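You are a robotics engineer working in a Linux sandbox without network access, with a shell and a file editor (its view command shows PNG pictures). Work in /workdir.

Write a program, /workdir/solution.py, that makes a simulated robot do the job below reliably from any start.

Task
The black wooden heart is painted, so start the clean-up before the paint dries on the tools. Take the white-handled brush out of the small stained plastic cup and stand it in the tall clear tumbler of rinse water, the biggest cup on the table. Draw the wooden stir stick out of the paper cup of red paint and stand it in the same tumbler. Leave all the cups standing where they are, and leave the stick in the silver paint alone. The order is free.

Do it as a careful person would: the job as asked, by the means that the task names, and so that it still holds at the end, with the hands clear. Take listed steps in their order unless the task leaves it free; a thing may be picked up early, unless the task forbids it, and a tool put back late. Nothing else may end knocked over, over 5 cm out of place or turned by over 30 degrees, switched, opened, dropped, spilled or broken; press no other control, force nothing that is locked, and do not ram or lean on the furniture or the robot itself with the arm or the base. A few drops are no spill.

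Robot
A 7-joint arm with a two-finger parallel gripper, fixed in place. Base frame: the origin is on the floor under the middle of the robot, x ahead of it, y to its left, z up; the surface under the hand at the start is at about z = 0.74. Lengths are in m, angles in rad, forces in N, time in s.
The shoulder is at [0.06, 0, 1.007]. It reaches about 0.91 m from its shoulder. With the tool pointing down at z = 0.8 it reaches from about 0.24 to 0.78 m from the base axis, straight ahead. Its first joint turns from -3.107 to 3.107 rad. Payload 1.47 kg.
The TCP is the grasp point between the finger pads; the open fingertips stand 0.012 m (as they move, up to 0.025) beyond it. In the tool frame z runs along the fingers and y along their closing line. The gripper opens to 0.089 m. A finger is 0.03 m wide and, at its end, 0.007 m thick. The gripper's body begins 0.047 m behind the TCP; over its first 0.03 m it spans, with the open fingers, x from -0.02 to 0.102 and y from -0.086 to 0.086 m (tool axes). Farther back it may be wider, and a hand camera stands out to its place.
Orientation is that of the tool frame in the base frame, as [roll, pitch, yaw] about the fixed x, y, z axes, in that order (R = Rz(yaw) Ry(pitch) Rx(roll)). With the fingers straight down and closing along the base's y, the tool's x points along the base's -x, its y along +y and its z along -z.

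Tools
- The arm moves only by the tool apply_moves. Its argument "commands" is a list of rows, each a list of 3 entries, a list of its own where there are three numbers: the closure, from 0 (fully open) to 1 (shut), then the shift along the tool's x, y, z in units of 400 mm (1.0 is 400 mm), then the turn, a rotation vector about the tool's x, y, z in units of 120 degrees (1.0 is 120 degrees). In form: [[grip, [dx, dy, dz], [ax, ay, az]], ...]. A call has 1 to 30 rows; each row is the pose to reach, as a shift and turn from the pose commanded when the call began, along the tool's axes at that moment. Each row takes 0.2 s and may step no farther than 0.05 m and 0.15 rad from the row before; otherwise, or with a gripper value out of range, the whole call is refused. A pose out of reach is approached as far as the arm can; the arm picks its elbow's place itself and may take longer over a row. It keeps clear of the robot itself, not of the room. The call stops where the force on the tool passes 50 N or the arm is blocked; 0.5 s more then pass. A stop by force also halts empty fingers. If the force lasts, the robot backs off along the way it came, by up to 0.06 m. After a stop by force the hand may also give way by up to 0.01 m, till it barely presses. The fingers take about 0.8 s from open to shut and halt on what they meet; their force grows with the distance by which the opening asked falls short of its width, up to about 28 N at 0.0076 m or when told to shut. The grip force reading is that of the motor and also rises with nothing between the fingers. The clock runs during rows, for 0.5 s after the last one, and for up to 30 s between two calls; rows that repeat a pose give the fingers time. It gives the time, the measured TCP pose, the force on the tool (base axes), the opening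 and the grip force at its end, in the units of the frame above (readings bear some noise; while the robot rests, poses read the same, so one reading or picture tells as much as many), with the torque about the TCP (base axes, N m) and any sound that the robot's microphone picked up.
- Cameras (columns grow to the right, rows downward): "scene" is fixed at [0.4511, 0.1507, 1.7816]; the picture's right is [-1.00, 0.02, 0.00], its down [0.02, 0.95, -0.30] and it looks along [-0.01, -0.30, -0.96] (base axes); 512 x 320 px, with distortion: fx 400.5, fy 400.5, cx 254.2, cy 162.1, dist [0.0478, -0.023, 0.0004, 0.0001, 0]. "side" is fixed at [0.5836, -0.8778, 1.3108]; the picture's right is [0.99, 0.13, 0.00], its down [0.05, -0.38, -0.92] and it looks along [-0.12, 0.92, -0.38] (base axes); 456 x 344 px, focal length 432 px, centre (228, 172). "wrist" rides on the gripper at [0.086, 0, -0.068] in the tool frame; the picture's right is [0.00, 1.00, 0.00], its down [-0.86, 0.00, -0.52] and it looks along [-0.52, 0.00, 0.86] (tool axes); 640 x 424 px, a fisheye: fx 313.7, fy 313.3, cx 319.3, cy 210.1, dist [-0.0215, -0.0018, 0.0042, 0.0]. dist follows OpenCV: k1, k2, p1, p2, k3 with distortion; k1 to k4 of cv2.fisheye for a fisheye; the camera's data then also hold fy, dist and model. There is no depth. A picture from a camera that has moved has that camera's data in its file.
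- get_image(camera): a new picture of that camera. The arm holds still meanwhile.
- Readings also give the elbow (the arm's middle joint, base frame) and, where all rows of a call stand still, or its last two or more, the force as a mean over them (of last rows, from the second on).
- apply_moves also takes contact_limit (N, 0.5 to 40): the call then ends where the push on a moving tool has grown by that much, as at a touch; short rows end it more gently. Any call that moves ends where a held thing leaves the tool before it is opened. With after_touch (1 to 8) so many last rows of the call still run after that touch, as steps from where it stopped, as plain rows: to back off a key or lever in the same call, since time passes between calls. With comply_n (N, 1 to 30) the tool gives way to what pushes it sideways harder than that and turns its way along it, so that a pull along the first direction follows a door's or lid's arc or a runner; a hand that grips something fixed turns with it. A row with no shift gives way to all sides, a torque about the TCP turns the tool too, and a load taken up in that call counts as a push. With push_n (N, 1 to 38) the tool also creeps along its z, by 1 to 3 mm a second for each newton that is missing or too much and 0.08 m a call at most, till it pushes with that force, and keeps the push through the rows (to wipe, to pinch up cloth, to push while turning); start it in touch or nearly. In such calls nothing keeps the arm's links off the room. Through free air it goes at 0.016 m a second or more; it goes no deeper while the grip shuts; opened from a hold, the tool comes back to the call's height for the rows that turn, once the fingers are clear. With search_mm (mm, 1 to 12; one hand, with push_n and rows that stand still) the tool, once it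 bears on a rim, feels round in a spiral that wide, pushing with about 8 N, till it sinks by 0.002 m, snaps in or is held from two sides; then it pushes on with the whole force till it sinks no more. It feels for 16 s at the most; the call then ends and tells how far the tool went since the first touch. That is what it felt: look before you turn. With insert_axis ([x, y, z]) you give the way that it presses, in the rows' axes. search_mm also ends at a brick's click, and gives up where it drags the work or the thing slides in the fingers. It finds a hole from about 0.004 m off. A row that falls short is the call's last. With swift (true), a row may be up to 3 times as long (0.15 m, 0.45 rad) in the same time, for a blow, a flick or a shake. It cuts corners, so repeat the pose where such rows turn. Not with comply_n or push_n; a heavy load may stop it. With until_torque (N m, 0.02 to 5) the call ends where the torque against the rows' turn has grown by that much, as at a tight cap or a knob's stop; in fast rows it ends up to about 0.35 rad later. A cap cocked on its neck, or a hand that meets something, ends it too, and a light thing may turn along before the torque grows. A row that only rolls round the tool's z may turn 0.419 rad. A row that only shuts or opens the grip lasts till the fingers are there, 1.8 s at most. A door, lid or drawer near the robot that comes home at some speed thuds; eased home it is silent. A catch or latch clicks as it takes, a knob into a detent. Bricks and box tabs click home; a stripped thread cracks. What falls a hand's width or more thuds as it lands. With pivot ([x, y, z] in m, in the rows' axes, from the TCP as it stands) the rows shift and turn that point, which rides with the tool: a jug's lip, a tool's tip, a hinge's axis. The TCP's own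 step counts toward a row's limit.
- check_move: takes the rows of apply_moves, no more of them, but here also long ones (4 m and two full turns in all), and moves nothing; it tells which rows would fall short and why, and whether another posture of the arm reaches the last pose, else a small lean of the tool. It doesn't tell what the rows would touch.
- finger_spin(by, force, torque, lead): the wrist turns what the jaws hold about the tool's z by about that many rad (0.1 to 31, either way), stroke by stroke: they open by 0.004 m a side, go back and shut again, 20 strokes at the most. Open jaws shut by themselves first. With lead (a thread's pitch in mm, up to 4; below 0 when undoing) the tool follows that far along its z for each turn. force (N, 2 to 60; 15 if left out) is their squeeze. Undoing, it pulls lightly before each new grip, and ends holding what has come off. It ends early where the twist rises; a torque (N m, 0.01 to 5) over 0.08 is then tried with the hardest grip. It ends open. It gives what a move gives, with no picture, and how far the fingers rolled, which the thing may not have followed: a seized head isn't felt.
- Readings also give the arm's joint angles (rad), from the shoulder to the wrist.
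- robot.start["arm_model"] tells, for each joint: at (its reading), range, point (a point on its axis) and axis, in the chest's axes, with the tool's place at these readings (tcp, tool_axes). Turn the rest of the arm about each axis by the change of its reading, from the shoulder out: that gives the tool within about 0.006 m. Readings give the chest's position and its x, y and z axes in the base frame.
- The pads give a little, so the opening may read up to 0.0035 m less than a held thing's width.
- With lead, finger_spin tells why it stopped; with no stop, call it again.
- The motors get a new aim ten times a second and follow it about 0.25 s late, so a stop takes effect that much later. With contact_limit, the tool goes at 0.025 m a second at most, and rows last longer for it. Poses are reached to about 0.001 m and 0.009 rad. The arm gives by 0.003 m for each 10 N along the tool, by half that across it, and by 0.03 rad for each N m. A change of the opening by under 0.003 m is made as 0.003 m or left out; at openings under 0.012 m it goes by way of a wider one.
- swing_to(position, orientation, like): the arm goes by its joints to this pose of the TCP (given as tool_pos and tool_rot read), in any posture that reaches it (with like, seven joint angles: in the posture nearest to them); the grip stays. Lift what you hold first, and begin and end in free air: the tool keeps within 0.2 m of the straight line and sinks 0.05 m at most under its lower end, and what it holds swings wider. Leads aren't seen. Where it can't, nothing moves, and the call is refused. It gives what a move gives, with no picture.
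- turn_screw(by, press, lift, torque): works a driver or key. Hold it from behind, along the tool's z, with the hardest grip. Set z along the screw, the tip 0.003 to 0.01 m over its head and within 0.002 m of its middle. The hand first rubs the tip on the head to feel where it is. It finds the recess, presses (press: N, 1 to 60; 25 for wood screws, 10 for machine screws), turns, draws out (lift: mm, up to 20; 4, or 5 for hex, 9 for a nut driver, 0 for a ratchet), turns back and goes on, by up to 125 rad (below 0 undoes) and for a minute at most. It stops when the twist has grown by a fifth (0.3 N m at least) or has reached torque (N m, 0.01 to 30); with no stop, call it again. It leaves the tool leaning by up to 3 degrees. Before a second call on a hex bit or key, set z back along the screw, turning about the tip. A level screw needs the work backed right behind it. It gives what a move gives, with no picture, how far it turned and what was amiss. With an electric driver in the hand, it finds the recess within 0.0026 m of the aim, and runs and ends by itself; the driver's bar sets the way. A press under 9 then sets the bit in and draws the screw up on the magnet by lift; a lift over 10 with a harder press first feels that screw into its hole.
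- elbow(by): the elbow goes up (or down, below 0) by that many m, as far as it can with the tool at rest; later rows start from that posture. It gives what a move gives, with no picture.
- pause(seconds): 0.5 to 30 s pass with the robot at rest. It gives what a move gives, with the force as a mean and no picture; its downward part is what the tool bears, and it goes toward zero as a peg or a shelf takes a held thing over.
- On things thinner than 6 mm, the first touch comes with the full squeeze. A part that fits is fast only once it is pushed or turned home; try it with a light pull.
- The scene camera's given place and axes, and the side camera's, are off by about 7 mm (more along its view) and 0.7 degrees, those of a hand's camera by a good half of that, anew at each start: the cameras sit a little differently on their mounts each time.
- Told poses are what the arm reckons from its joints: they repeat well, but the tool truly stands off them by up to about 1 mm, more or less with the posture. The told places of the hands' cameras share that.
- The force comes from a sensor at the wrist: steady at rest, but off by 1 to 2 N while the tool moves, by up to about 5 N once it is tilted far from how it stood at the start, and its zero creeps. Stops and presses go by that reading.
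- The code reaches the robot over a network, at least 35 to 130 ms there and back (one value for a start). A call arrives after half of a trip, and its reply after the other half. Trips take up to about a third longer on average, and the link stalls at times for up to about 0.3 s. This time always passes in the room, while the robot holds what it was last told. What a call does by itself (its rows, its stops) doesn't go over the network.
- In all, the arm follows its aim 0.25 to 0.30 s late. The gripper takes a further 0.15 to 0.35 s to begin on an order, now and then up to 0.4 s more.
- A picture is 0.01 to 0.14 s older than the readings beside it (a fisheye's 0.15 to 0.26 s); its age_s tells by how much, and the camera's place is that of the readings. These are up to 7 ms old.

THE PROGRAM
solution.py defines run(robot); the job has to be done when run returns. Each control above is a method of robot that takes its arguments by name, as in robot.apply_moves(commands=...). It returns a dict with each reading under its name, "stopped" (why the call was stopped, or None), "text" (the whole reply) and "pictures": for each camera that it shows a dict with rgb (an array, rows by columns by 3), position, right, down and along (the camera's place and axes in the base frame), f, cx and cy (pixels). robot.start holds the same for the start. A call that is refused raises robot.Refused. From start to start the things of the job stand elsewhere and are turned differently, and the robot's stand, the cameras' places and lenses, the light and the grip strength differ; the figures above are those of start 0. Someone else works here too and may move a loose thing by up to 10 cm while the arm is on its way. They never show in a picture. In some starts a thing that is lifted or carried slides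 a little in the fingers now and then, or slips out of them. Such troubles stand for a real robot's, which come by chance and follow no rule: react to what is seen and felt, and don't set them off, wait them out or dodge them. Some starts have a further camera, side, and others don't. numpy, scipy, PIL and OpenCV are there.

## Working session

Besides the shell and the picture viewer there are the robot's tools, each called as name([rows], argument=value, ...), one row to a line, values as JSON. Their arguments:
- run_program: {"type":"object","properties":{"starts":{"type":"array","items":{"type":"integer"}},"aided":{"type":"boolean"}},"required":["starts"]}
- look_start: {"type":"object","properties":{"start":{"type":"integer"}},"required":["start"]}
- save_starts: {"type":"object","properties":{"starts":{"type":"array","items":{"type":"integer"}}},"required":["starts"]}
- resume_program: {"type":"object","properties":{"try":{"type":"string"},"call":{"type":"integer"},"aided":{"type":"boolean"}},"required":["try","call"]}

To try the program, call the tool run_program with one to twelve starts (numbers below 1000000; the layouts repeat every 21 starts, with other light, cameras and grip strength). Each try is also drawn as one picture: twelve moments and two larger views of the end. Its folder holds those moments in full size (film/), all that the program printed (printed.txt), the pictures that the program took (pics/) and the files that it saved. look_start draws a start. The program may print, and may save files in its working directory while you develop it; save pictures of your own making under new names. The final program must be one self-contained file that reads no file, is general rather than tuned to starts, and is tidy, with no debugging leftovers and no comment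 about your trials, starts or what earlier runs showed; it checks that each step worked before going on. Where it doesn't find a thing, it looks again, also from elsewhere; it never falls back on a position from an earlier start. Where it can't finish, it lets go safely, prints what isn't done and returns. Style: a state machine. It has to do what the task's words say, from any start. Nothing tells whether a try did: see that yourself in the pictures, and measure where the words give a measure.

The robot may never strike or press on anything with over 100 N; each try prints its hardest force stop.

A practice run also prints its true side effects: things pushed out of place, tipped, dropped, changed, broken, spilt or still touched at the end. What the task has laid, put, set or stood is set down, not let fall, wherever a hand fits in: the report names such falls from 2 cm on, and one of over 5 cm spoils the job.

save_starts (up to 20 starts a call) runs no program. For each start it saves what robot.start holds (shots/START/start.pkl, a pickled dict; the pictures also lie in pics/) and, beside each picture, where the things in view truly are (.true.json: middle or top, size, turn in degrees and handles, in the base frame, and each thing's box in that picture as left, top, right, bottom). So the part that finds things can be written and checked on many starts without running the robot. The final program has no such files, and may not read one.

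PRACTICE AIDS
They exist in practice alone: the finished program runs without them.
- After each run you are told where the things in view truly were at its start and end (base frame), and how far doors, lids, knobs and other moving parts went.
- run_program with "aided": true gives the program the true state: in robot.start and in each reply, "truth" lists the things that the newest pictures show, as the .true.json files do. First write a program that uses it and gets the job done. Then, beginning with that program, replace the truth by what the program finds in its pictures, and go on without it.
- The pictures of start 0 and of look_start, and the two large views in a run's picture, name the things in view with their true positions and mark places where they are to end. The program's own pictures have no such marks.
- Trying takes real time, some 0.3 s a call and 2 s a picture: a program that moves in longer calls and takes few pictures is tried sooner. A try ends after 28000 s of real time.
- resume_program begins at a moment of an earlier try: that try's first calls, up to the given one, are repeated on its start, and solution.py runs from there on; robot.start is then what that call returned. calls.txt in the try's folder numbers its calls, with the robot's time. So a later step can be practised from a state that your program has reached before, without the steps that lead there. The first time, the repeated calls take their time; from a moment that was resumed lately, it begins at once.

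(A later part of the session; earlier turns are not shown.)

```bash
cd /workdir; cat src/30_view.py src/40_find.py; cat dev/s.sh dev/slip.py dev/shim.py dev/build.py
```

```text
def fingertip_reach(opening):
    """How far the fingertips stand beyond the TCP; they swing on links as the gripper shuts."""
    return np.sqrt(0.055 ** 2 - (opening / 2 - 0.009) ** 2) - 0.030


def hand_boxes(opening):
    """The hand, wrist and camera as boxes in the tool frame, each (x from, to, y from, to, z from, to)."""
    gap, tip = opening / 2, fingertip_reach(opening)
    side = [(-0.015, 0.015, gap, gap + 0.007, tip - 0.012, tip),
            (-0.016, 0.016, gap, gap + 0.012, tip - 0.040, tip - 0.012),
            (-0.018, 0.018, gap, gap + 0.024, tip - 0.055, tip - 0.040),
            (-0.019, 0.019, gap, gap + 0.036, tip - 0.070, tip - 0.052),
            (-0.020, 0.020, 0.0, 0.062 + 0.55 * gap, -0.100, -0.047)]
    mirrored = [(x0, x1, -y1, -y0, z0, z1) for x0, x1, y0, y1, z0, z1 in side]
    return side + mirrored + [(-0.030, 0.030, -0.055, 0.055, -0.100, -0.062),
                              (-0.040, 0.040, -0.055, 0.055, -0.250, -0.100),
                              (-0.065, -0.040, -0.030, 0.030, -0.145, -0.100),
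                              (-0.075, 0.075, -0.075, 0.075, -0.300, -0.200),
                              (0.060, 0.110, -0.025, 0.025, -0.100, -0.047)]


def box_points(boxes, spacing):
    """Points on the faces of the boxes."""
    points = []
    for box in boxes:
        ticks = [np.linspace(a, b, 2 + int((b - a) / spacing)) for a, b in zip(box[::2], box[1::2])]
        grid = np.stack(np.meshgrid(*ticks, indexing="ij"), -1)
        inside = np.zeros(grid.shape[:3], bool)
        inside[1:-1, 1:-1, 1:-1] = True
        points.append(grid[~inside])
    return np.vstack(points)


def ramp(value, low, high):
    return np.clip((value - low) / (high - low), 0, 1)


def disc(diameter):
    return cv2.getStructuringElement(cv2.MORPH_ELLIPSE, (diameter, diameter))


class View:
    """One picture of the wrist camera: its geometry, and maps of what the pixels look like."""

    def __init__(self, picture, pos, rot, opening, mount_shift=np.zeros(3)):
        self.picture, self.pos, self.rot, self.opening = picture, pos, rot, opening
        self.eye = np.array(picture["position"]) + rot @ mount_shift
        self.axes = np.array([picture["right"], picture["down"], picture["along"]], float)
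        self.shape = picture["rgb"].shape[:2]

    def project(self, points):
        """Pixel columns and rows of points in the base frame."""
        camera = self.picture
        local = (np.float32(points) - np.float32(self.eye)) @ np.float32(self.axes.T)
        radius = np.hypot(local[..., 0], local[..., 1]) + 1e-9
        angle = np.arctan2(radius, local[..., 2])
        square = np.minimum(angle * angle, 2)
        k1, k2, k3, k4 = (float(k) for k in camera["dist"])
        scale = angle * (1 + square * (k1 + square * (k2 + square * (k3 + square * k4)))) / radius
        return (float(camera["cx"]) + float(camera["f"]) * scale * local[..., 0],
                float(camera["cy"]) + float(camera["fy"]) * scale * local[..., 1])

    def sample(self, image, points):
        """Values of a map at points in the base frame; zero outside the picture."""
        cols, rows = self.project(points)
        pad = -cols.size % 1024
        maps = [np.pad(a.ravel(), (0, pad)).reshape(-1, 1024) for a in (cols, rows)]
        values = cv2.remap(image, *maps, cv2.INTER_LINEAR)
        return values.reshape(-1, *image.shape[2:])[:cols.size].reshape(cols.shape + image.shape[2:])

    @cached_property
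    def seen(self):
        """1 where the picture shows the room, 0 on the hand and outside the lens's circle."""
        mask = np.zeros(self.shape, np.uint8)
        cv2.circle(mask, (int(self.picture["cx"]), int(self.picture["cy"])), int(1.02 * self.picture["f"]), 1, -1)
        mask[int(0.92 * self.shape[0]):] = 0
        for box in hand_boxes(self.opening)[:11]:
            corners = np.column_stack(self.project(self.pos + box_points([box], 1) @ self.rot.T))
            cv2.fillConvexPoly(mask, cv2.convexHull(np.round(corners).astype(np.int32)), 0)
        return cv2.erode(mask, disc(7)).astype(np.float32)

    @cached_property
    def colours(self):
        """Logarithms of brightness, red over green and green over blue, all zero for the table's paper."""
        rgb = cv2.GaussianBlur(self.picture["rgb"].astype(np.float32), (0, 0), 0.7) + 6
        pixels = rgb[self.seen > 0][::5]
        level = pixels.mean(1)
        paper = np.median(pixels[level > 0.8 * np.percentile(level, 95)], axis=0)
        red, green, blue = np.log(rgb / paper).transpose(2, 0, 1)
        return np.log((rgb / paper).mean(2)), red - green, green - blue

    @cached_property
    def bare(self):
        """1 on wide, even, pale stretches of the picture and the shadows' edges between them: the bare table."""
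        light, warm, yellow = self.colours
        slope = np.hypot(*np.gradient(cv2.GaussianBlur(light, (0, 0), 1.1)))
        pale = (light > -0.9) & (np.hypot(warm, yellow) < 0.3) & (self.seen > 0)
        labels = ndimage.label(cv2.morphologyEx(np.uint8(pale & (slope < 0.013)), cv2.MORPH_OPEN, disc(7)))[0]
        wide = np.float32((np.bincount(labels.ravel()) > 5000)[labels] & (labels > 0))
        return cv2.morphologyEx(wide, cv2.MORPH_CLOSE, disc(13)) * (pale & (slope < 0.026))

    @cached_property
    def stick_maps(self):
        """Channels: how wood-coloured a pixel is, whether it may be the stick's wood, or its red paint, and seen."""
        _, warm, yellow = self.colours
        blue_cast = cv2.blur(cv2.morphologyEx(warm, cv2.MORPH_OPEN, disc(15)), (5, 5)).clip(-0.12, 0)
        warm = warm - blue_cast
        wood = 1.5 * np.clip(np.minimum(warm, yellow), 0, 0.3) * (1 - ramp(np.maximum(warm, yellow), 0.5, 0.75))
        red = ramp(warm - np.maximum(yellow, 0), 0.15, 0.5)
        return np.dstack([wood, ramp(wood, 0.03, 0.12), red, self.seen])

    @cached_property
    def brush_maps(self):
        """Channels: how bright a pixel is, whether it may be the white handle, or the thin black neck, and seen."""
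        light, warm, yellow = self.colours
        grey = 1 - ramp(np.hypot(warm, yellow), 0.25, 0.45)
        thin = ramp(cv2.morphologyEx(np.exp(light), cv2.MORPH_BLACKHAT, disc(19)), 0.08, 0.22)
        return np.dstack([light, grey * ramp(light, -0.7, -0.35),
                          grey * thin * ramp(-light, 0.35, 0.8), self.seen])


def find_mount_shift(views):
    """How far the camera sits from its told place, from where the open fingertips appear; None if unseen."""
    view = views[0]
    darkness = 1 - ramp(np.exp(np.max([v.colours[0] for v in views], 0)), 0.3, 0.6)
    corners = np.array([[0.0145, side * (view.opening / 2 + 0.0035), 0.012] for side in (-1, 1)])
    corners = view.pos + corners @ view.rot.T
    found = []
    for col, row in np.column_stack(view.project(corners)).astype(int):
        window = darkness[row - 35:row + 40, col - 40:col + 40]
        labels = ndimage.label(ndimage.binary_opening(window > 0.5, np.ones((3, 5))))[0]
        finger = labels == np.bincount(labels[-1], minlength=2)[1:].argmax() + 1
        top = finger.any(1).argmax()
        if top < 3 or not 6 <= finger[top + 2].sum() <= 28:
            return None
        tip = (window * ndimage.binary_dilation(finger, iterations=2))[top - 3:top + 4]
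        middle = ndimage.center_of_mass(tip)[1]
        edge = top + 3.5 - tip[:, int(middle) - 2:int(middle) + 4].sum(0).mean()
        found.append((col - 40 + middle, row - 35 + edge))
    fit = optimize.least_squares(
        lambda shift: (np.column_stack(view.project(corners - view.rot @ shift)) - found).ravel(),
        np.full(3, 1e-3), diff_step=0.1, x_scale=1e-3)
    return fit.x if np.linalg.norm(fit.x) < 0.016 and np.abs(fit.fun).max() < 4 else None
@dataclass(frozen=True)
class Kind:
    """A tool: a pale shaft from its top on, then a mark (paint or neck). Lengths count from the top."""
    name: str
    length: float
    width: float
    shaft: float
    mark: tuple
    grip: float
    flat: bool
    maps: str
    shaded: float  # how much a shaft that looks darker than the table counts


STICK = Kind("stir stick", length=0.114, width=0.010, shaft=0.059, mark=(0.064, 0.090), grip=0.012, flat=True,
             maps="stick_maps", shaded=0.0)
BRUSH = Kind("brush", length=0.160, width=0.008, shaft=0.091, mark=(0.095, 0.114), grip=0.022, flat=False,
             maps="brush_maps", shaded=0.8)
RIM_RADIUS, RIM_HEIGHT, BOTTOM_RADIUS, BOTTOM_HEIGHT = 0.043, 0.110, 0.033, 0.004
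WATER_RADIUS, WATER_HEIGHTS = 0.038, (0.026, 0.036, 0.046)
TALLEST = 0.19
SURE, LIKELY, POSSIBLE = 0.45, 0.36, 0.24  # scores of a tool in pictures
WORKSPACE = (0.1, 1.0, -0.85, 0.85)


@dataclass
class Rod:
    """Where a tool is: its top end and the direction from its foot to its top."""
    kind: Kind
    top: np.ndarray
    axis: np.ndarray
    score: float = 0.0

    def point(self, from_top):
        return self.top - np.multiply.outer(from_top, self.axis)

    foot = property(lambda self: self.point(self.kind.length))
    middle = property(lambda self: self.point(self.kind.length / 2))

    def line(self):
        return self.point(np.linspace(0, self.kind.length, 25))

    def transformed(self, pos, rot=np.eye(3)):
        return Rod(self.kind, pos + rot @ self.top, rot @ self.axis, self.score)

    def stands_in(self, tumbler):
        offset = self.foot - tumbler
        return np.hypot(*offset[:2]) < RIM_RADIUS + 0.005 and offset[2] < 0.03 and self.axis[2] > 0.6


def best_first(rods):
    return sorted(rods, key=lambda rod: -rod.score)


def soft(value, scale):
    value = np.maximum(value, 0)
    return value / (value + scale)


def rod_evidence(kind, view, tops, axes):
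    """For many guesses of a tool: how well its shaft, mark and end show in a view, and how much is in view."""
    along = np.r_[np.linspace(0.003, kind.shaft - 0.003, 12), np.linspace(*kind.mark, 4), -0.003, -0.007]
    across = np.array([-0.75, -0.25, 0, 0.25, 0.75]) * kind.width
    spine = tops[:, None] - along[:, None] * axes[:, None]
    sideways = np.cross(axes, unit(tops - view.eye))
    values = view.sample(getattr(view, kind.maps), spine[:, :, None] + across[:, None] * unit(sideways)[:, None, None])
    level, looks, mark, seen = np.moveaxis(values, -1, 0)
    seen = seen.min(2) * ramp(np.linalg.norm(sideways, axis=1, keepdims=True), 0.08, 0.25)
    inner = np.float32([0, 0.15, 0.7, 0.15, 0])
    contrast = (level @ inner)[..., None] - level[..., ::4]
    bright, dark = (np.sqrt(soft(side, 0.08).prod(2)) for side in (contrast, -contrast - 0.01))
    ridge = np.maximum(bright, kind.shaded * dark) * (looks @ inner) * seen
    shaft = ridge[:, :12].sum(1) / np.maximum(seen[:, :12].sum(1), 6)
    marked = ((mark @ inner) * (1 - kind.shaded * (1 - ramp(dark, 0.2, 0.7))) * seen)[:, 12:16].mean(1)
    return shaft, marked, ridge[:, 16:].mean(1), seen[:, :12].mean(1)


def rod_score(kind, views, tops, axes, mark_weight=0.85):
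    """Agreement of the three best views with each guess, from 0 to about 0.8; it takes two to score fully."""
    evidence = np.stack([rod_evidence(kind, view, tops, axes) for view in views], 1)
    best = np.argsort(-evidence[0] * (0.25 + evidence[1]) - 1e-3 * evidence[3], axis=0)[:3]
    shaft, marked, beyond, seen = np.take_along_axis(evidence, best[None], 1)
    weight = seen / np.maximum(seen.sum(0), 1.9)
    shaft, beyond = (shaft * weight).sum(0), (beyond * weight).sum(0)
    marked = np.sort(marked, axis=0)[-2:].mean(0)
    lowest = np.minimum(tops[:, 2], tops[:, 2] - kind.length * axes[:, 2]) - TABLE
    unsupported = np.abs(lowest - np.clip(lowest, -0.008, 0.065))
    return (shaft - 0.25 * beyond) * (1 - mark_weight * (1 - marked)) - 20 * unsupported


def refine_rod(rod, views):
    """Improve a guess by a random search that narrows round by round and heeds the mark more and more."""
    random = np.random.default_rng(0)
    half = rod.kind.shaft / 2
    middle, axis = rod.point(half), rod.axis
    for spread, mark_weight in zip(np.geomspace(0.0035, 0.0004, 10), np.linspace(0.3, 1.2, 10).clip(0, 0.85)):
        middles = middle + spread * (random.normal(size=(160, 3)) + 2 * random.normal(size=(160, 1)) * axis)
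        axes = unit(axis + 0.7 * spread / half * random.normal(size=(160, 3)))
        middles[0], axes[0] = middle, axis
        scores = rod_score(rod.kind, views, middles + half * axes, axes, mark_weight)
        best = np.argsort(-scores)[:4]
        middle, axis = middles[best].mean(0), unit(axes[best].mean(0))
    return Rod(rod.kind, middle + half * axis, axis, scores[best].mean())


def lattice(area, step, heights):
    """Points over an area (x from, to, y from, to), indexed by x, y and height."""
    ticks = np.arange(area[0], area[1], step), np.arange(area[2], area[3], step), np.atleast_1d(heights)
    return np.stack(np.meshgrid(*ticks, indexing="ij"), -1).astype(np.float32)


def around(point, reach):
    return point[0] - reach, point[0] + reach, point[1] - reach, point[1] + reach


def joint_map(kind, view):
    """How much each pixel looks like the place where a tool's shaft meets its mark."""
    level, looks, mark, seen = cv2.split(getattr(view, kind.maps))
    bright, dark = (cv2.morphologyEx(level, way, disc(15)) for way in (cv2.MORPH_TOPHAT, cv2.MORPH_BLACKHAT))
    ridge = cv2.blur(soft(np.maximum(bright, 0.5 * kind.shaded * dark) - 0.02, 0.1) * looks * seen, (3, 3))
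    joint = np.zeros_like(ridge)
    for way in heading(np.arange(32) * np.pi / 16)[:, :2]:
        shaft = sum(np.roll(ridge, np.round(pixels * way).astype(int), (0, 1)) for pixels in range(3, 28, 4)) / 7
        marked = sum(np.roll(mark, np.round(pixels * way).astype(int), (0, 1)) for pixels in (-2, -5)) / 2
        joint = np.maximum(joint, shaft * shaft * marked)
    return np.dstack([cv2.GaussianBlur(np.sqrt(joint), (0, 0), 1.2) * seen, seen])


def find_rods(kind, views, area):
    """Likely places of a tool in an area, best first: lines through points where the views show its mark begin."""
    points = lattice(area, 0.003, np.arange(TABLE - 0.003, TABLE + 0.09, 0.003))
    votes, count = np.moveaxis(sum(view.sample(joint_map(kind, view), points) for view in views), -1, 0)
    volume = votes / np.maximum(count, 2)
    seeds = np.argwhere((volume == ndimage.maximum_filter(volume, 5)) & (volume > 0.1))
    seeds = seeds[np.argsort(-volume[tuple(seeds.T)])[:50]]
    rise = np.linspace(0, 1, 900) ** 1.2
    axes = heading(2.39996 * np.arange(len(rise))) * np.sqrt(1 - rise ** 2)[:, None] + np.outer(rise, UP)
    guesses = []
    for point in points[tuple(seeds.T)]:
        tops = point + (kind.shaft + 0.002) * axes
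        scores = rod_score(kind, views, tops, axes, mark_weight=0.3)
        for _ in range(2):
            k = scores.argmax()
            guesses.append(Rod(kind, tops[k], axes[k], scores[k]))
            scores[axes @ axes[k] > 0.9] = -1
    for keep in (25, 8):
        guesses = [refine_rod(guess, views) for guess in best_first(guesses)[:keep]]
    return best_first(guesses)


def shafts_and_marks(rod, views):
    return np.hstack([rod_evidence(rod.kind, view, rod.top[None], rod.axis[None])[:2] for view in views])


def find_rod(kind, views, area, least, guess=None, doubted=()):
    """The tool in an area, or None. It takes the least score, the shaft in two views and the mark in one."""
    for rod in best_first(find_rods(kind, views, area) + ([refine_rod(guess, views)] if guess else [])):
        shafts, marks = shafts_and_marks(rod, views)
        fresh = all(np.linalg.norm(rod.middle - other.middle) > 0.03 for other in doubted if other.kind is kind)
        if rod.score > least and np.sum(shafts > 0.2) > 1 and marks.max() > 0.5 and (fresh or rod.score > SURE):
            return rod
    return None


def find_standing(kind, views, tumbler):
    """The tool as it stands in the tumbler, or None. Little else is in there, so a faint shaft with a mark will do."""
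    for rod in find_rods(kind, views, around(tumbler, 0.05)):
        if rod.stands_in(tumbler) and rod.score * shafts_and_marks(rod, views)[1].mean() > 0.1:
            return rod
    return None


def find_shift(rod, view):
    """The level shift of a tool that fits one picture best, and how well it fits."""
    shifts = lattice(around((0, 0), 0.024), 0.001, 0).reshape(-1, 3)
    axes = np.tile(rod.axis, (len(shifts), 1))
    scores = 1.9 * rod_score(rod.kind, [view], rod.top + shifts, axes, mark_weight=0.3)
    best = np.argmax(scores - 3 * np.linalg.norm(shifts, axis=1))
    return shifts[best], scores[best]


def circle_votes(view, area, step, height, radius, water):
    """For each centre in an area: how much of a level circle round it lies on an edge, and is in view.

    The edge of the water is darker inside and has grey within it; the rim's may be of either kind.
    """
    maps = np.dstack([*view.colours, view.seen])
    light, warm, yellow, seen = np.moveaxis(view.sample(maps, lattice(area, step, TABLE + height)[:, :, 0]), -1, 0)
    seen = cv2.erode(np.ascontiguousarray(seen), disc(3))
    dx, dy = np.gradient(ndimage.gaussian_filter(light, 0.0008 / step), step)
    size = int(radius / step) + 5
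    x, y = np.mgrid[-size:size + 1, -size:size + 1] * step
    distance, angle = np.hypot(x, y), np.arctan2(y, x)
    ring = np.exp(-0.5 * ((distance - radius) / (0.0008 + 0.3 * step)) ** 2)
    ring /= ring.sum()

    def total(image, kernel):
        return cv2.filter2D((image * seen).astype(np.float32), -1, kernel, borderType=cv2.BORDER_CONSTANT)

    if water:
        strength = np.sqrt(dx * dx + dy * dy + 12 ** 2)
        votes = total(dx / strength, ring * np.cos(angle)) + total(dy / strength, ring * np.sin(angle))
        grey = (np.hypot(warm, yellow) < 0.25) & (light > -1.1)
        inside = (distance < radius) / np.sum(distance < radius)
        votes *= ramp(total(grey, inside) / (total(1, inside) + 1e-3), 0.5, 0.75)
    else:
        strength = dx * dx + dy * dy + 7 ** 2
        votes = (total((dx * dx - dy * dy) / strength, ring * np.cos(2 * angle))
                 + total(2 * dx * dy / strength, ring * np.sin(2 * angle)))
    return np.array([votes, total(1, ring)])


def tumbler_scores(views, area, step):
    """For each place in an area: how well the views show the tumbler's rim and water there, up to about 0.8."""
    def agreement(*circle):
        votes, count = sum(circle_votes(view, area, step, *circle) for view in views)
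        return np.maximum(votes, 0) / np.maximum(count, 0.55 * min(len(views), 3))

    water = np.max([agreement(height, WATER_RADIUS, True) for height in WATER_HEIGHTS], 0)
    return np.sqrt(agreement(RIM_HEIGHT, RIM_RADIUS, False) * cv2.dilate(water, disc(1 + 2 * round(0.004 / step))))


def find_tumblers(views, area):
    """Likely places of the tumbler's foot in a wide area, best first, with their scores."""
    places, scores = lattice(area, 0.002, TABLE)[:, :, 0], tumbler_scores(views, area, 0.002)
    peaks = scores == ndimage.maximum_filter(scores, 40)
    return sorted(zip(places[peaks].astype(float), scores[peaks]), key=lambda found: -found[1])[:3]


def follow_tumbler(views, tumbler):
    """The tumbler's shift from its known place, which is favoured, and the score there."""
    area = around(tumbler, 0.17)
    shifts, scores = (lattice(area, 0.001, TABLE) - tumbler).reshape(-1, 3), tumbler_scores(views, area, 0.001).ravel()
    best = np.argmax(scores * np.where(np.linalg.norm(shifts, axis=1) < 0.009, 1.2, 1))
    return shifts[best], scores[best]


class Clutter:
    """How likely each place round a point is taken by something, or lies under something.

    A place is free if any picture shows the bare table through it or nothing joins it to the table, and likely
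    free if its colour differs from picture to picture.
    """
    STEP = 0.006

    def __init__(self, views, centre):
        self.cells = lattice(around(centre, 0.3), self.STEP, np.arange(TABLE + 0.008, TABLE + TALLEST, self.STEP))
        hidden = sum(view.sample(view.bare, self.cells) for view in views) < 0.99
        labels = ndimage.label(hidden, np.ones((3, 3, 3)))[0]
        hidden &= np.isin(labels, labels[:, :, 0])
        values = np.array([view.sample(np.dstack([*view.colours, view.seen]), self.cells[hidden]) for view in views])
        colours, seen = values[..., :3] * (0.6, 1, 1), values[..., 3:]
        weights = seen / (seen.sum(0) + 1e-3)
        spread = (np.abs(colours - (colours * weights).sum(0)) * weights).sum(0).max(1)
        self.risk = np.zeros(hidden.shape)
        self.risk[hidden] = 1 - 0.92 * ramp(spread, 0.08, 0.22)
        self.risk = np.maximum.accumulate(self.risk[:, :, ::-1], axis=2)[:, :, ::-1]

    def near(self, points, radius):
        return np.any([np.linalg.norm(self.cells[:, :, 0, :2] - p[:2], axis=-1) < radius for p in points], axis=0)

    def clear(self, points, radius, above):
        self.risk[self.near(points, radius)] *= self.cells[0, 0, :, 2] < above

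    def fill(self, points, radius, below):
        self.risk[self.near(points, radius)] = self.cells[0, 0, :, 2] < below

    def crowding(self, points):
        """The risk of each row of points, summed."""
        cells = np.moveaxis((points - self.cells[0, 0, 0]) / self.STEP, -1, 0)
        return ndimage.map_coordinates(ndimage.gaussian_filter(self.risk, 1.7), cells, order=1).sum(-1)
#!/bin/bash
# summary of dbg logs
for d in "$@"; do echo "--- $d"; grep -v "^    #[0-9]* \(swing\|apply\).*\]  *$" /workdir/runs/$d/dbg.txt | grep -v "find_rods\|mount" | sed 's/np.float64//g; s/array//g; s/dtype=float32//; s/stopped in row/STOP/; s/the force on the tool changed by as much as was asked.*/touch/; s/  */ /g' | cut -c1-${W:-170}; done
DONE=set()
def HOOK(s,n,spy):
    a=s.arm; seed=int(spy.start['pictures']['wrist']['rgb'].astype(int).sum())%100003
    rng=np.random.default_rng(seed); kind=(STICK,BRUSH)[rng.integers(2)]; f=rng.choice([0.0,0.3,0.5,0.7,0.85]); low=rng.random()<0.5
    if n=='carry' and s.kind is kind and not DONE:
        DONE.add(1); dbg('HOOK slip',kind.name,f,low)
        p=at_height(a.pos+(s.tumbler-a.pos)*f,a.pos[2])
        if f==0: p=s.pick.drawn+(0.02 if low else 0.06)*UP
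        a.move([(p,a.rot)]); a.set_opening(0.025); a.set_opening(0)
        t=spy.get_image(camera='scene'); dbg(spy.T[NAMES[kind]])
import pickle, builtins, time, traceback
np.set_printoptions(suppress=True,precision=4,linewidth=200)
def dbg(*a):
    with open('dbg.txt','a') as f: builtins.print(*a,file=f)
NAMES={STICK:'red stir stick',BRUSH:'art brush'}
class Spy:
    def __init__(s,r): s.r=r; s.start=r.start; s.Refused=r.Refused; s.T={}; s.last=r.start; s.upd(r.start); s.n=0
    def upd(s,rep):
        tr=rep.get('truth')
        if tr is None: return []
        tr=tr['things'] if isinstance(tr,dict) else tr
        s.T.update({t['name']:t for t in tr}); return tr
    def __getattr__(s,n):
        f=getattr(s.r,n)
        def g(**k):
            s.n+=1
            try: rep=f(**k)
            except s.Refused as e: dbg('    REFUSED',n,str(e)[:200]); raise
            if n=='check_move':
                if 'would fall short' in rep: dbg('    check:',rep['text'][:300])
            elif n=='get_image': s.now=s.upd(rep)
            else:
                s.last=rep
                dbg('    #%d'%s.n,n[:5],rep['time_s'],rep['tool_pos'],np.round(rep['joint angles'],1).tolist(),rep['grip_width'],rep['ft_force'],(rep['stopped'] or '')[:110],rep.get('sound',''))
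            return rep
        return g
def tpose(t,kind):
    az=np.radians(t['yaw']-90); k=np.radians(t['tilt']); u=np.array([np.cos(az)*np.sin(k),np.sin(az)*np.sin(k),np.cos(k)])
    return np.array(t['centre']),u
def run(robot):
    spy=Spy(robot); LOG=[]; G=globals()
    class J(Job):
        def look(s):
            v=Job.look(s); p=dict(v.picture); p.update(truth=spy.now,tool=(v.pos,v.rot),grip=v.opening,tag=s.tag,kind=s.todo[0].name,shift=s.mount_shift,tumbler=s.tumbler,
                 held=None if not s.held else (s.held.top,s.held.axis),rod=None if not s.rods.get(s.kind) else (s.rods[s.kind].top,s.rods[s.kind].axis)); LOG.append(p)
            if s.held:
                t=[t for t in spy.now if t['name']==NAMES[s.kind]]
                if t: dbg('   inhand middle true',v.rot.T@(t[0]['centre']-v.pos),'est',s.held.middle)
            return v
    for st in State:
        if st is State.FINISHED: continue
        def mk(n):
            def f(s):
                s.tag=n; dbg('==',n,s.todo[0].name if s.todo else '',spy.last['time_s'])
                if 'HOOK' in G:
                    r=HOOK(s,n,spy)
                    if r: return r
                r=getattr(Job,n)(s)
                if n=='approach' and s.pick: dbg('   pick z',s.pick.rot[:,2],'x',s.pick.rot[:,0],'slant',np.degrees(np.arccos(-s.pick.rot[:,2]@s.rods[s.kind].axis)).round() if s.todo and s.rods.get(s.kind) else '')
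                if n=='carry' and s.place and s.held: dbg('   place z',s.place.rot[:,2],'x',s.place.rot[:,0],'axis',s.place.rot@s.held.axis,'foot',s.place.down+s.place.rot@s.held.foot-s.tumbler)
                return r
            return f
        setattr(J,st.name.lower(),mk(st.name.lower()))
    def wrap(name,show):
        f=G[name]
        def g(*a,**k):
            t0=time.time(); r=f(*a,**k); dbg('  ',name,'%.1fs'%(time.time()-t0),show(r,*a)); return r
        G[name]=g
    def err(r):
        t=spy.T.get(NAMES[r.kind]); return '%.2f mid %s ax %s'%(r.score,r.middle.round(3),r.axis.round(2))+(' err %s'%(r.middle-t['centre']) if t else '')
    wrap('find_rods',lambda r,*a:[round(float(x.score),2) for x in r[:4]])
    wrap('find_rod',lambda r,*a:(a[0].name,err(r) if r else None))
    wrap('follow_tumbler',lambda r,*a:('%.2f'%r[1],(r[0][:2]*1000).round(),'err',((a[1]+r[0])[:2]-spy.T['rinse cup']['centre'][:2]).round(3)*1000 if 'rinse cup' in spy.T else ''))
    wrap('find_standing',lambda r,*a:(a[0].name,err(r) if r else None))
    wrap('find_shift',lambda r,*a:r)
    wrap('find_mount_shift',lambda r,*a:r)
    wrap('find_tumblers',lambda r,*a:([round(float(x[1]),2) for x in r],r[0][0],r[0][0][:2]-spy.T['rinse cup']['centre'][:2] if 'rinse cup' in spy.T else ''))
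    try: J(spy).run()
    except Exception: dbg(traceback.format_exc()); print('CRASH')
    pickle.dump(LOG,open('log.pkl','wb'))
import glob,sys
src='\n\n'.join(open(f).read() for f in sorted(glob.glob('/workdir/src/*.py')))
src=src.replace('"""\n\n\nfrom coll','"""\nfrom coll')
for extra in sys.argv[1:]: src+='\n\n'+open('/workdir/dev/%s.py'%extra).read()
open('/workdir/solution.py','w').write(src); compile(src,'s','exec')
```

```bash
cd /workdir; W=200 dev/s.sh 015_start72 015_start76 015_start78
```

```text
--- 015_start72
== survey stir stick 0.0
 find_rod 10.1s ('stir stick', '0.79 mid [ 0.579 -0.103 0.783] ax [-0.3 -0.52 0.8 ] err [ 0.0019 0.0006 -0.0077]')
 find_rod 7.2s ('brush', '0.66 mid [ 0.827 -0.018 0.805] ax [-0. 0.49 0.87] err [ 0.0048 -0.0006 -0.0095]')
 find_tumblers 1.3s ([0.56, 0.22, 0.22], ([ 0.27, -0.06, 0.74]), ([0.004, 0.001]))
== locate stir stick 10.0
 find_rod 3.7s ('stir stick', '0.79 mid [ 0.577 -0.103 0.788] ax [-0.29 -0.5 0.82] err [ 0.0003 0.0009 -0.003 ]')
== approach stir stick 24.2
 find_shift 0.0s (([ 0.001, -0.002, 0. ], ), (0.8013750075285012))
 pick z [ 0.2102 0.3648 -0.9071] x [0.4529 0.7859 0.421 ] slant 10.0
== grasp stir stick 31.6
== draw stir stick 35.6
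== carry stir stick 39.4
HOOK slip stir stick 0.5 True
{'name': 'red stir stick', 'centre': [0.349, -0.153, 0.741], 'size': [0.01, 0.002, 0.114], 'yaw': -29.0, 'tilt': 90, 'foot_top_z': [0.74, 0.742]}
== confirm stir stick 46.2
 follow_tumbler 0.3s ('0.75', ([-3., 0.]), 'err', ([1., 1.]))
 find_standing 0.1s ('stir stick', None)
== survey stir stick 54.3
 find_rod 4.3s ('stir stick', '0.65 mid [ 0.351 -0.151 0.739] ax [-0.5 -0.87 -0.04] err [ 0.0021 0.0019 -0.0024]')
 find_rod 3.8s ('brush', '0.75 mid [ 0.824 -0.017 0.809] ax [0.01 0.5 0.86] err [ 0.0022 0.0001 -0.0046]')
 find_tumblers 1.2s ([0.6, 0.22, 0.21], ([ 0.27, -0.06, 0.74]), ([0.004, 0.001]))
== locate stir stick 61.3
 find_rod 1.0s ('stir stick', '0.66 mid [ 0.349 -0.15 0.74 ] ax [-0.49 -0.87 -0.04] err [ 0. 0.0032 -0.0013]')
== approach stir stick 74.4
 find_shift 0.0s (([-0.001, -0.002, 0. ], ), (0.6235304653533714))
 pick z [ 0.1033 0.1824 -0.9778] x [0.482 0.8507 0.2096] slant 80.0
== grasp stir stick 80.8
== draw stir stick 84.9
== carry stir stick 89.0
 inhand middle true [0.0362 0.0014 0.0349] est [0.0377 0.0004 0.0365]
 follow_tumbler 0.1s ('0.40', ([-165., 56.]), 'err', ([-161., 57.]))
 place z [-0.8482 0.0005 -0.5297] x [ 0.5297 0.0029 -0.8481] axis [-0.3746 0. 0.9272] foot [ 0.0169 -0. 0.02 ]
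== carry stir stick 93.7
 check: would fall short: row 2, 3 (row 2: the arm would meet the robot's body; short by 0.039 m and 0.192 rad; no clear posture reaches the last pose from here)
 check: would fall short: row 1, 2 (row 1: the arm would meet the robot's body; short by 0.043 m and 0.209 rad; no clear posture reaches the last pose from here)
 check: would fall short: row 2, 3 (row 2: the arm would meet the robot's body; short by 0.047 m and 0.227 rad; no clear posture reaches the last pose from here)
 check: would fall short: row 1, 2 (row 1: the arm would meet the robot's body; short by 0.042 m and 0.209 rad; no clear posture reaches the last pose from here)
 check: would fall short: row 2, 3 (row 2: the arm would meet the robot's body; short by 0.028 m and 0.157 rad; no clear posture reaches the last pose from here)
 check: would fall short: row 1, 2 (row 1: the arm would meet the robot's body; short by 0.034 m and 0.175 rad; no clear posture reaches the last pose from here)
 check: would fall short: row 2, 3 (row 2: the arm would meet the robot's body; short by 0.037 m and 0.192 rad; no clear posture reaches the last pose from here)
 check: would fall short: row 1, 2 (row 1: the arm would meet the robot's body; short by 0.031 m and 0.175 rad; no clear posture reaches the last pose from here)
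 check: would fall short: row 2, 3 (row 2: the arm would meet the robot's body; short by 0.042 m and 0.227 rad; no clear posture reaches the last pose from here)
 check: would fall short: row 1, 2 (row 1: the arm would meet the robot's body; short by 0.051 m and 0.244 rad; no clear posture reaches the last pose from here)
 check: would fall short: row 2, 3 (row 2: the arm would meet the robot's body; short by 0.043 m and 0.227 rad; no clear posture reaches the last pose from here)
 check: would fall short: row 1, 2 (row 1: the arm would meet the robot's body; short by 0.048 m and 0.227 rad; no clear posture reaches the last pose from here)
 check: would fall short: row 2, 3 (row 2: the arm would meet the robot's body; short by 0.052 m and 0.297 rad; no clear posture reaches the last pose from here)
 check: would fall short: row 1, 2 (row 1: the arm would meet the robot's body; short by 0.052 m and 0.244 rad; no clear posture reaches the last pose from here)
 check: would fall short: row 2, 3 (row 2: the arm would meet the robot's body; short by 0.042 m and 0.227 rad; no clear posture reaches the last pose from here)
 check: would fall short: row 1, 2 (row 1: the arm would meet the robot's body; short by 0.041 m and 0.227 rad; no clear posture reaches the last pose from here)
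 place z [-0.8482 0.0005 -0.5297] x [ 0.5297 0.0029 -0.8481] axis [-0.3746 0. 0.9272] foot [ 0.0169 -0. 0.02 ]
== put_back brush 110.2
== choose brush 124.3
== locate brush 124.3
 find_rod 1.7s ('brush', '0.74 mid [ 0.822 -0.017 0.811] ax [0. 0.5 0.87] err [ 0.0001 0.0004 -0.0027]')
== approach brush 132.8
 find_shift 0.0s (([ 0.003, -0.001, 0. ], ), (0.8578914900620778))
 pick z [ 0.3531 -0.1262 -0.927 ] x [-0.6153 -0.7778 -0.1285] slant 30.0
== grasp brush 141.9
== draw brush 146.0
== carry brush 149.9
 check: would fall short: row 3 (row 3: the arm would meet the robot's body; short by 0.211 m and 0.0 rad; no clear posture reaches the last pose from here)
 check: would fall short: row 2 (row 2: the arm would meet the robot's body; short by 0.203 m and 0.0 rad; no clear posture reaches the last pose from here)
 check: would fall short: row 3 (row 3: the arm would meet the robot's body; short by 0.209 m and 0.0 rad; no clear posture reaches the last pose from here)
 check: would fall short: row 2 (row 2: the arm would meet the robot's body; short by 0.208 m and 0.0 rad; no clear posture reaches the last pose from here)
 check: would fall short: row 3 (row 3: the arm would meet the robot's body; short by 0.204 m and 0.0 rad; no clear posture reaches the last pose from here)
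 check: would fall short: row 2 (row 2: the arm would meet the robot's body; short by 0.208 m and 0.0 rad; no clear posture reaches the last pose from here)
 check: would fall short: row 3 (row 3: the arm would meet the robot's body; short by 0.204 m and 0.0 rad; no clear posture reaches the last pose from here)
 check: would fall short: row 2 (row 2: the arm would meet the robot's body; short by 0.201 m and 0.0 rad; no clear posture reaches the last pose from here)
 check: would fall short: row 3 (row 3: the arm would meet the robot's body; short by 0.204 m and 0.0 rad; no clear posture reaches the last pose from here)
 check: would fall short: row 2 (row 2: the arm would meet the robot's body; short by 0.203 m and 0.0 rad; no clear posture reaches the last pose from here)
 check: would fall short: row 3 (row 3: the arm would meet the robot's body; short by 0.208 m and 0.0 rad; no clear posture reaches the last pose from here)
 check: would fall short: row 2 (row 2: the arm would meet the robot's body; short by 0.208 m and 0.0 rad; no clear posture reaches the last pose from here)
 check: would fall short: row 3 (row 3: the arm would meet the robot's body; short by 0.205 m and 0.0 rad; no clear posture reaches the last pose from here)
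 check: would fall short: row 2 (row 2: the arm would meet the robot's body; short by 0.207 m and 0.0 rad; no clear posture reaches the last pose from here)
 check: would fall short: row 3 (row 3: the arm would meet the robot's body; short by 0.204 m and 0.0 rad; no clear posture reaches the last pose from here)
 check: would fall short: row 2 (row 2: the arm would meet the robot's body; short by 0.207 m and 0.0 rad; no clear posture reaches the last pose from here)
 place z [-0.8482 0.0005 -0.5297] x [ 0.5297 0.0029 -0.8481] axis [0.4706 0.001 0.8823] foot [-0.0582 0.0004 0.0022]
== put_back 162.5
== choose 177.3
--- 015_start76
== survey stir stick 0.0
 find_rod 10.5s ('stir stick', '0.77 mid [ 0.576 -0.104 0.787] ax [-0.27 -0.52 0.81] err [-0.0013 -0.0002 -0.0044]')
 find_rod 8.4s ('brush', '0.73 mid [ 0.82 -0.018 0.811] ax [0.03 0.49 0.87] err [-0.0022 -0.0011 -0.0028]')
 find_tumblers 1.3s ([0.59, 0.27, 0.21], ([ 0.286, -0.148, 0.74 ]), ([-0.001, -0.001]))
== locate stir stick 11.0
 find_rod 1.2s ('stir stick', '0.78 mid [ 0.576 -0.104 0.79 ] ax [-0.26 -0.49 0.83] err [-0.0012 -0.0003 -0.0013]')
== approach stir stick 26.3
 find_shift 0.0s (([ 0.001, -0.001, 0. ], ), (0.7906005928913751))
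 pick z [ 0.1872 0.3583 -0.9147] x [0.4235 0.8107 0.4042] slant 10.0
== grasp stir stick 33.8
== draw stir stick 38.0
== carry stir stick 41.9
HOOK slip stir stick 0.85 True
{'name': 'red stir stick', 'centre': [0.384, -0.159, 0.741], 'size': [0.01, 0.002, 0.114], 'yaw': -122.0, 'tilt': 90, 'foot_top_z': [0.74, 0.742]}
== confirm stir stick 50.9
 REFUSED swing_to it found no way there; nothing moved
 REFUSED swing_to it found no way there; nothing moved
 follow_tumbler 0.3s ('0.71', ([0., 3.]), 'err', ([-1., 2.]))
 find_standing 0.3s ('stir stick', None)
== survey stir stick 59.4
 find_rod 4.1s ('stir stick', '0.57 mid [ 0.381 -0.158 0.738] ax [ 0.84 -0.54 -0. ] err [-0.0027 0.001 -0.0026]')
 find_rod 3.9s ('brush', '0.67 mid [ 0.819 -0.019 0.811] ax [-0.06 0.41 0.91] err [-0.0032 -0.002 -0.0025]')
 find_tumblers 1.3s ([0.58, 0.29, 0.22], ([ 0.286, -0.148, 0.74 ]), ([-0.001, -0.001]))
== locate stir stick 70.0
 find_rod 0.9s ('stir stick', '0.61 mid [ 0.381 -0.157 0.743] ax [ 0.85 -0.53 0. ] err [-0.0034 0.0017 0.0023]')
== approach stir stick 84.1
 find_shift 0.0s (([ 0.004, -0.002, 0. ], ), (0.6507656425237656))
 pick z [-0.0716 0.0447 -0.9964] x [ 0.8451 -0.528 -0.0844] slant 85.0
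== grasp stir stick 90.5
== locate stir stick 97.7
 find_rod 1.1s ('stir stick', '0.59 mid [ 0.371 -0.17 0.744] ax [ 0.81 -0.58 0.02] err [-0.0035 0.0033 0.0032]')
== approach stir stick 105.7
 find_shift 0.0s (([ 0.005, -0.003, 0. ], ), (0.6560811301072438))
 pick z [-0.1247 0.0889 -0.9882] x [ 0.8048 -0.5735 -0.1531] slant 80.0
== grasp stir stick 112.7
== draw stir stick 117.1
 #75 apply 120.3 [0.3865, -0.1856, 0.9269] [-0.5, -0.1, -0.0, 2.3, 0.0, 1.1, 0.1] 0.0 [-0.1, -0.1, 0.2] STOP 4: the held thing left the tool; the commanded pose is now the measured one 
== confirm stir stick 120.3
 REFUSED swing_to it found no way there; nothing moved
 REFUSED swing_to it found no way there; nothing moved
 REFUSED swing_to it found no way there; nothing moved
 REFUSED swing_to it found no way there; nothing moved
 REFUSED swing_to it found no way there; nothing moved
 follow_tumbler 0.3s ('0.75', ([-2., 2.]), 'err', ([0., 0.]))
 find_standing 0.1s ('stir stick', None)
== survey stir stick 132.6
 find_rod 5.7s ('stir stick', '0.52 mid [ 0.405 -0.087 0.739] ax [-0.61 -0.79 -0.02] err [-0.0009 0.0006 -0.0023]')
 find_rod 4.9s ('brush', '0.68 mid [ 0.819 -0.018 0.812] ax [0.03 0.5 0.86] err [-0.0029 -0.0015 -0.0016]')
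 find_tumblers 1.3s ([0.58, 0.3, 0.23], ([ 0.286, -0.146, 0.74 ]), ([0.002, 0. ]))
== locate stir stick 142.6
 find_rod 1.2s ('stir stick', '0.61 mid [ 0.406 -0.086 0.741] ax [-0.61 -0.79 -0.02] err [-0. 0.0017 0.0002]')
== approach stir stick 156.3
 find_shift 0.0s (([0., 0., 0.], ), (0.5806974584351177))
 pick z [ 0.0103 0.0134 -0.9999] x [0.61 0.7922 0.017 ] slant 90.0
== grasp stir stick 163.7
== locate stir stick 170.4
 find_rod 1.1s ('stir stick', '0.42 mid [ 0.391 -0.071 0.745] ax [-0.57 -0.82 -0.02] err [0.0018 0.0021 0.0044]')
== approach stir stick 177.9
 find_shift 0.0s (([0., 0., 0.], ), (0.5235235754775678))
 pick z [ 0.0137 0.0196 -0.9997] x [0.5735 0.8189 0.0239] slant 90.0
== grasp stir stick 185.1
== locate stir stick 193.0
 find_rod 1.1s ('stir stick', '0.61 mid [ 0.389 -0.072 0.741] ax [-0.57 -0.82 -0.01] err [-0.0003 0.0014 0.0002]')
== approach stir stick 200.9
 find_shift 0.0s (([0., 0., 0.], ), (0.529700925444063))
 pick z [ 0.0077 0.0112 -0.9999] x [0.5675 0.8233 0.0136] slant 90.0
== choose brush 208.2
== locate brush 208.2
 find_rod 1.6s ('brush', '0.74 mid [ 0.822 -0.018 0.813] ax [0.01 0.48 0.88] err [ 0. -0.0011 -0.0007]')
== approach brush 216.4
 find_shift 0.0s (([ 0. , -0.001, 0. ], ), (0.8150313650758536))
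 pick z [ 0.363 -0.2555 -0.8961] x [-0.7919 -0.5914 -0.1522] slant 25.0
== grasp brush 226.3
== draw brush 231.4
== carry brush 235.5
 inhand middle true [ 0.0231 -0.0005 0.0516] est [ 0.0241 -0. 0.0531]
 follow_tumbler 0.1s ('0.62', ([-3., 3.]), 'err', ([-1., 2.]))
 place z [-0.2052 0.2694 -0.9409] x [ 0.456 -0.8244 -0.3354] axis [0. 0.1045 0.9945] foot [-0.004 -0.0116 -0.004 ]
== lower brush 240.0
 inhand middle true [ 0.0227 -0.0004 0.0532] est [ 0.0241 -0. 0.0531]
 follow_tumbler 0.1s ('0.78', ([0., 0.]), 'err', ([-1., 2.]))
 #161 apply 250.2 [0.2789, -0.1406, 0.8808] [-0.2, -0.4, -0.4, 2.6, -0.0, 1.2, 0.5] 0.0071 [0.0, 0.0, 1.1] STOP 13: touch
 inhand middle true [ 0.0234 -0.0001 0.052 ] est [ 0.0241 -0. 0.0531]
 follow_tumbler 0.1s ('0.63', ([ 2., -4.]), 'err', ([ 1., -2.]))
== release brush 250.2
== confirm brush 253.6
 REFUSED swing_to it found no way there; nothing moved
 REFUSED swing_to it found no way there; nothing moved
 REFUSED swing_to it found no way there; nothing moved
 REFUSED swing_to it found no way there; nothing moved
 REFUSED swing_to it found no way there; nothing moved
 follow_tumbler 0.3s ('0.70', ([-2., 1.]), 'err', ([-1., -1.]))
 find_standing 2.1s ('brush', '0.71 mid [ 0.273 -0.127 0.819] ax [-0.07 0.37 0.93] err [ 0.0003 -0.0016 -0.0004]')
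== choose 268.5
--- 015_start78
== survey stir stick 0.0
 find_rod 10.4s ('stir stick', '0.73 mid [ 0.627 -0.154 0.786] ax [-0.27 -0.51 0.82] err [-0.0004 0.0004 -0.0055]')
 find_rod 7.6s ('brush', '0.77 mid [ 0.871 -0.07 0.813] ax [0.02 0.5 0.87] err [-0.0009 -0.0028 -0.0013]')
 find_tumblers 1.3s ([0.53, 0.24, 0.24], ([ 0.424, -0.132, 0.74 ]), ([-0., 0.]))
== locate stir stick 9.3
 find_rod 3.3s ('stir stick', '0.77 mid [ 0.626 -0.153 0.79 ] ax [-0.23 -0.52 0.82] err [-0.0013 0.0007 -0.0013]')
== approach stir stick 24.1
 find_shift 0.0s (([0.001, 0. , 0. ], ), (0.7849173735206325))
 pick z [ 0.1716 0.3866 -0.9061] x [0.3676 0.8282 0.423 ] slant 10.0
== grasp stir stick 31.6
== draw stir stick 35.8
== carry stir stick 40.6
HOOK slip stir stick 0.7 False
{'name': 'red stir stick', 'centre': [0.495, -0.2, 0.741], 'size': [0.01, 0.002, 0.114], 'yaw': -154.0, 'tilt': 90, 'foot_top_z': [0.74, 0.742]}
== confirm stir stick 47.3
 follow_tumbler 0.3s ('0.73', ([-1., 0.]), 'err', ([-1., 0.]))
 find_standing 0.6s ('stir stick', None)
== survey stir stick 55.3
 find_rod 4.0s ('stir stick', '0.59 mid [ 0.493 -0.197 0.739] ax [ 0.43 -0.9 -0.01] err [-0.0016 0.0026 -0.0023]')
 find_rod 4.2s ('brush', '0.77 mid [ 0.872 -0.069 0.813] ax [0.01 0.51 0.86] err [-0.0004 -0.0023 -0.0009]')
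 find_tumblers 1.3s ([0.58, 0.24, 0.23], ([ 0.424, -0.132, 0.74 ]), ([-0., 0.]))
== locate stir stick 65.1
 find_rod 1.2s ('stir stick', '0.63 mid [ 0.494 -0.198 0.74 ] ax [ 0.43 -0.9 -0.01] err [-0.0013 0.0017 -0.0008]')
== approach stir stick 78.7
 find_shift 0.0s (([0., 0., 0.], ), (0.6231733535445569))
 pick z [-0.1876 0.3889 -0.902 ] x [-0.3919 0.8124 0.4318] slant 65.0
== grasp stir stick 87.7
== locate stir stick 95.7
 find_rod 1.1s ('stir stick', '0.62 mid [ 0.48 -0.202 0.742] ax [ 0.34 -0.94 -0. ] err [-0.001 0.0035 0.0007]')
== locate stir stick 105.3
 find_rod 1.1s ('stir stick', '0.62 mid [ 0.479 -0.204 0.742] ax [ 0.34 -0.94 -0.03] err [-0.0018 0.0022 0.0015]')
== approach stir stick 109.1
 find_shift 0.0s (([ 0.001, -0.001, 0. ], ), (0.6276272982358932))
 pick z [-0.18 0.4897 -0.8531] x [-0.2943 0.8007 0.5217] slant 60.0
== grasp stir stick 117.7
== draw stir stick 121.9
 #76 apply 124.0 [0.4944, -0.2444, 0.8444] [-0.7, 0.6, 0.0, 1.6, 0.3, 1.4, -2.7] 0.0 [0.2, -0.2, 0.0] STOP 7: the held thing left the tool; the commanded pose is now the measured one 
== confirm stir stick 124.0
 follow_tumbler 0.3s ('0.75', ([-2., -1.]), 'err', ([-2., -1.]))
 find_standing 0.3s ('stir stick', None)
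== survey stir stick 135.6
 find_rod 4.2s ('stir stick', '0.57 mid [ 0.486 -0.223 0.742] ax [ 0.41 -0.91 -0.03] err [-0.0014 0.002 0.0009]')
 find_rod 4.2s ('brush', '0.75 mid [ 0.872 -0.07 0.811] ax [0.01 0.5 0.86] err [-0.0004 -0.0032 -0.0026]')
 find_tumblers 1.3s ([0.56, 0.24, 0.24], ([ 0.424, -0.132, 0.74 ]), ([-0., 0.]))
== locate stir stick 144.8
 find_rod 2.3s ('stir stick', '0.63 mid [ 0.486 -0.223 0.74 ] ax [ 0.42 -0.91 0. ] err [-0.0013 0.0017 -0.0011]')
== approach stir stick 158.6
 find_shift 0.0s (([0., 0., 0.], ), (0.6148531196622192))
 pick z [-0.1775 0.3826 -0.9067] x [-0.3815 0.8225 0.4217] slant 65.0
== grasp stir stick 167.7
== locate stir stick 174.8
 find_rod 1.2s ('stir stick', '0.63 mid [ 0.49 -0.222 0.74 ] ax [ 0.42 -0.91 -0.03] err [-0.0014 0.0011 -0.0008]')
== approach stir stick 184.0
 find_shift 0.0s (([0. , 0.001, 0. ], ), (0.6157691447946242))
 pick z [-0.1555 0.3352 -0.9292] x [-0.391 0.843 0.3695] slant 70.0
== grasp stir stick 193.0
== draw stir stick 197.2
 #121 apply 198.7 [0.5076, -0.2618, 0.8191] [-0.7, 0.6, 0.1, 1.7, 0.2, 1.2, -2.7] 0.0 [0.2, -0.2, 0.0] STOP 5: the held thing left the tool; the commanded pose is now the measured one 
== confirm stir stick 198.7
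 follow_tumbler 0.3s ('0.74', ([-1., -1.]), 'err', ([-1., -1.]))
 find_standing 0.3s ('stir stick', None)
== survey stir stick 210.5
 find_rod 4.1s ('stir stick', '0.59 mid [ 0.483 -0.225 0.738] ax [ 0.51 -0.86 -0.02] err [-0.001 0.0024 -0.0025]')
 find_rod 4.1s ('brush', '0.77 mid [ 0.871 -0.07 0.813] ax [0.02 0.49 0.87] err [-0.0009 -0.0025 -0.0009]')
 find_tumblers 1.3s ([0.55, 0.25, 0.23], ([ 0.424, -0.132, 0.74 ]), ([-0., 0.]))
== locate stir stick 219.3
 find_rod 1.1s ('stir stick', '0.63 mid [ 0.483 -0.226 0.741] ax [ 0.51 -0.86 -0.02] err [-0.0009 0.0015 0.0004]')
== approach stir stick 233.0
 find_shift 0.0s (([0., 0., 0.], ), (0.6162513270127564))
 pick z [-0.1843 0.311 -0.9324] x [-0.4753 0.8021 0.3615] slant 70.0
== choose brush 241.6
== locate brush 241.6
 find_rod 1.6s ('brush', '0.78 mid [ 0.871 -0.069 0.815] ax [0.01 0.48 0.88] err [-0.0009 -0.0017 0.001 ]')
== approach brush 252.2
 find_shift 0.0s (([-0.003, 0.003, 0. ], ), (0.7943008712668848))
 pick z [ 0.4943 -0.1517 -0.856 ] x [-0.7199 -0.6234 -0.3052] slant 35.0
== grasp brush 261.5
== draw brush 265.9
== carry brush 270.0
 inhand middle true [ 0.0314 -0.0002 0.0531] est [0.0332 0. 0.0474]
 follow_tumbler 0.1s ('0.54', ([-1., 1.]), 'err', ([-1., 1.]))
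 place z [ 0.2448 0.4238 -0.8721] x [-0.436 -0.7553 -0.4894] axis [0.0523 0.0905 0.9945] foot [-0.0024 -0.0041 -0.004 ]
== lower brush 274.0
 inhand middle true [0.0313 0.0006 0.0533] est [0.0332 0. 0.0474]
 follow_tumbler 0.1s ('0.67', ([1., 2.]), 'err', ([-0., 3.]))
 #169 apply 283.9 [0.429, -0.1212, 0.8858] [-0.2, -0.1, -0.3, 2.5, 0.6, 0.9, 1.1] 0.0068 [0.4, -0.5, 0.4] STOP 10: touch
 inhand middle true [0.0314 0.0006 0.0533] est [0.0332 0. 0.0474]
 follow_tumbler 0.1s ('0.62', ([-2., -4.]), 'err', ([-2., -1.]))
== release brush 283.9
== confirm brush 287.2
 follow_tumbler 0.3s ('0.69', ([1., 0.]), 'err', ([-1., -1.]))
 find_standing 2.1s ('brush', '0.64 mid [ 0.434 -0.108 0.821] ax [0.15 0.21 0.97] err [-0.0024 -0.0009 -0.0006]')
== choose 297.2
```

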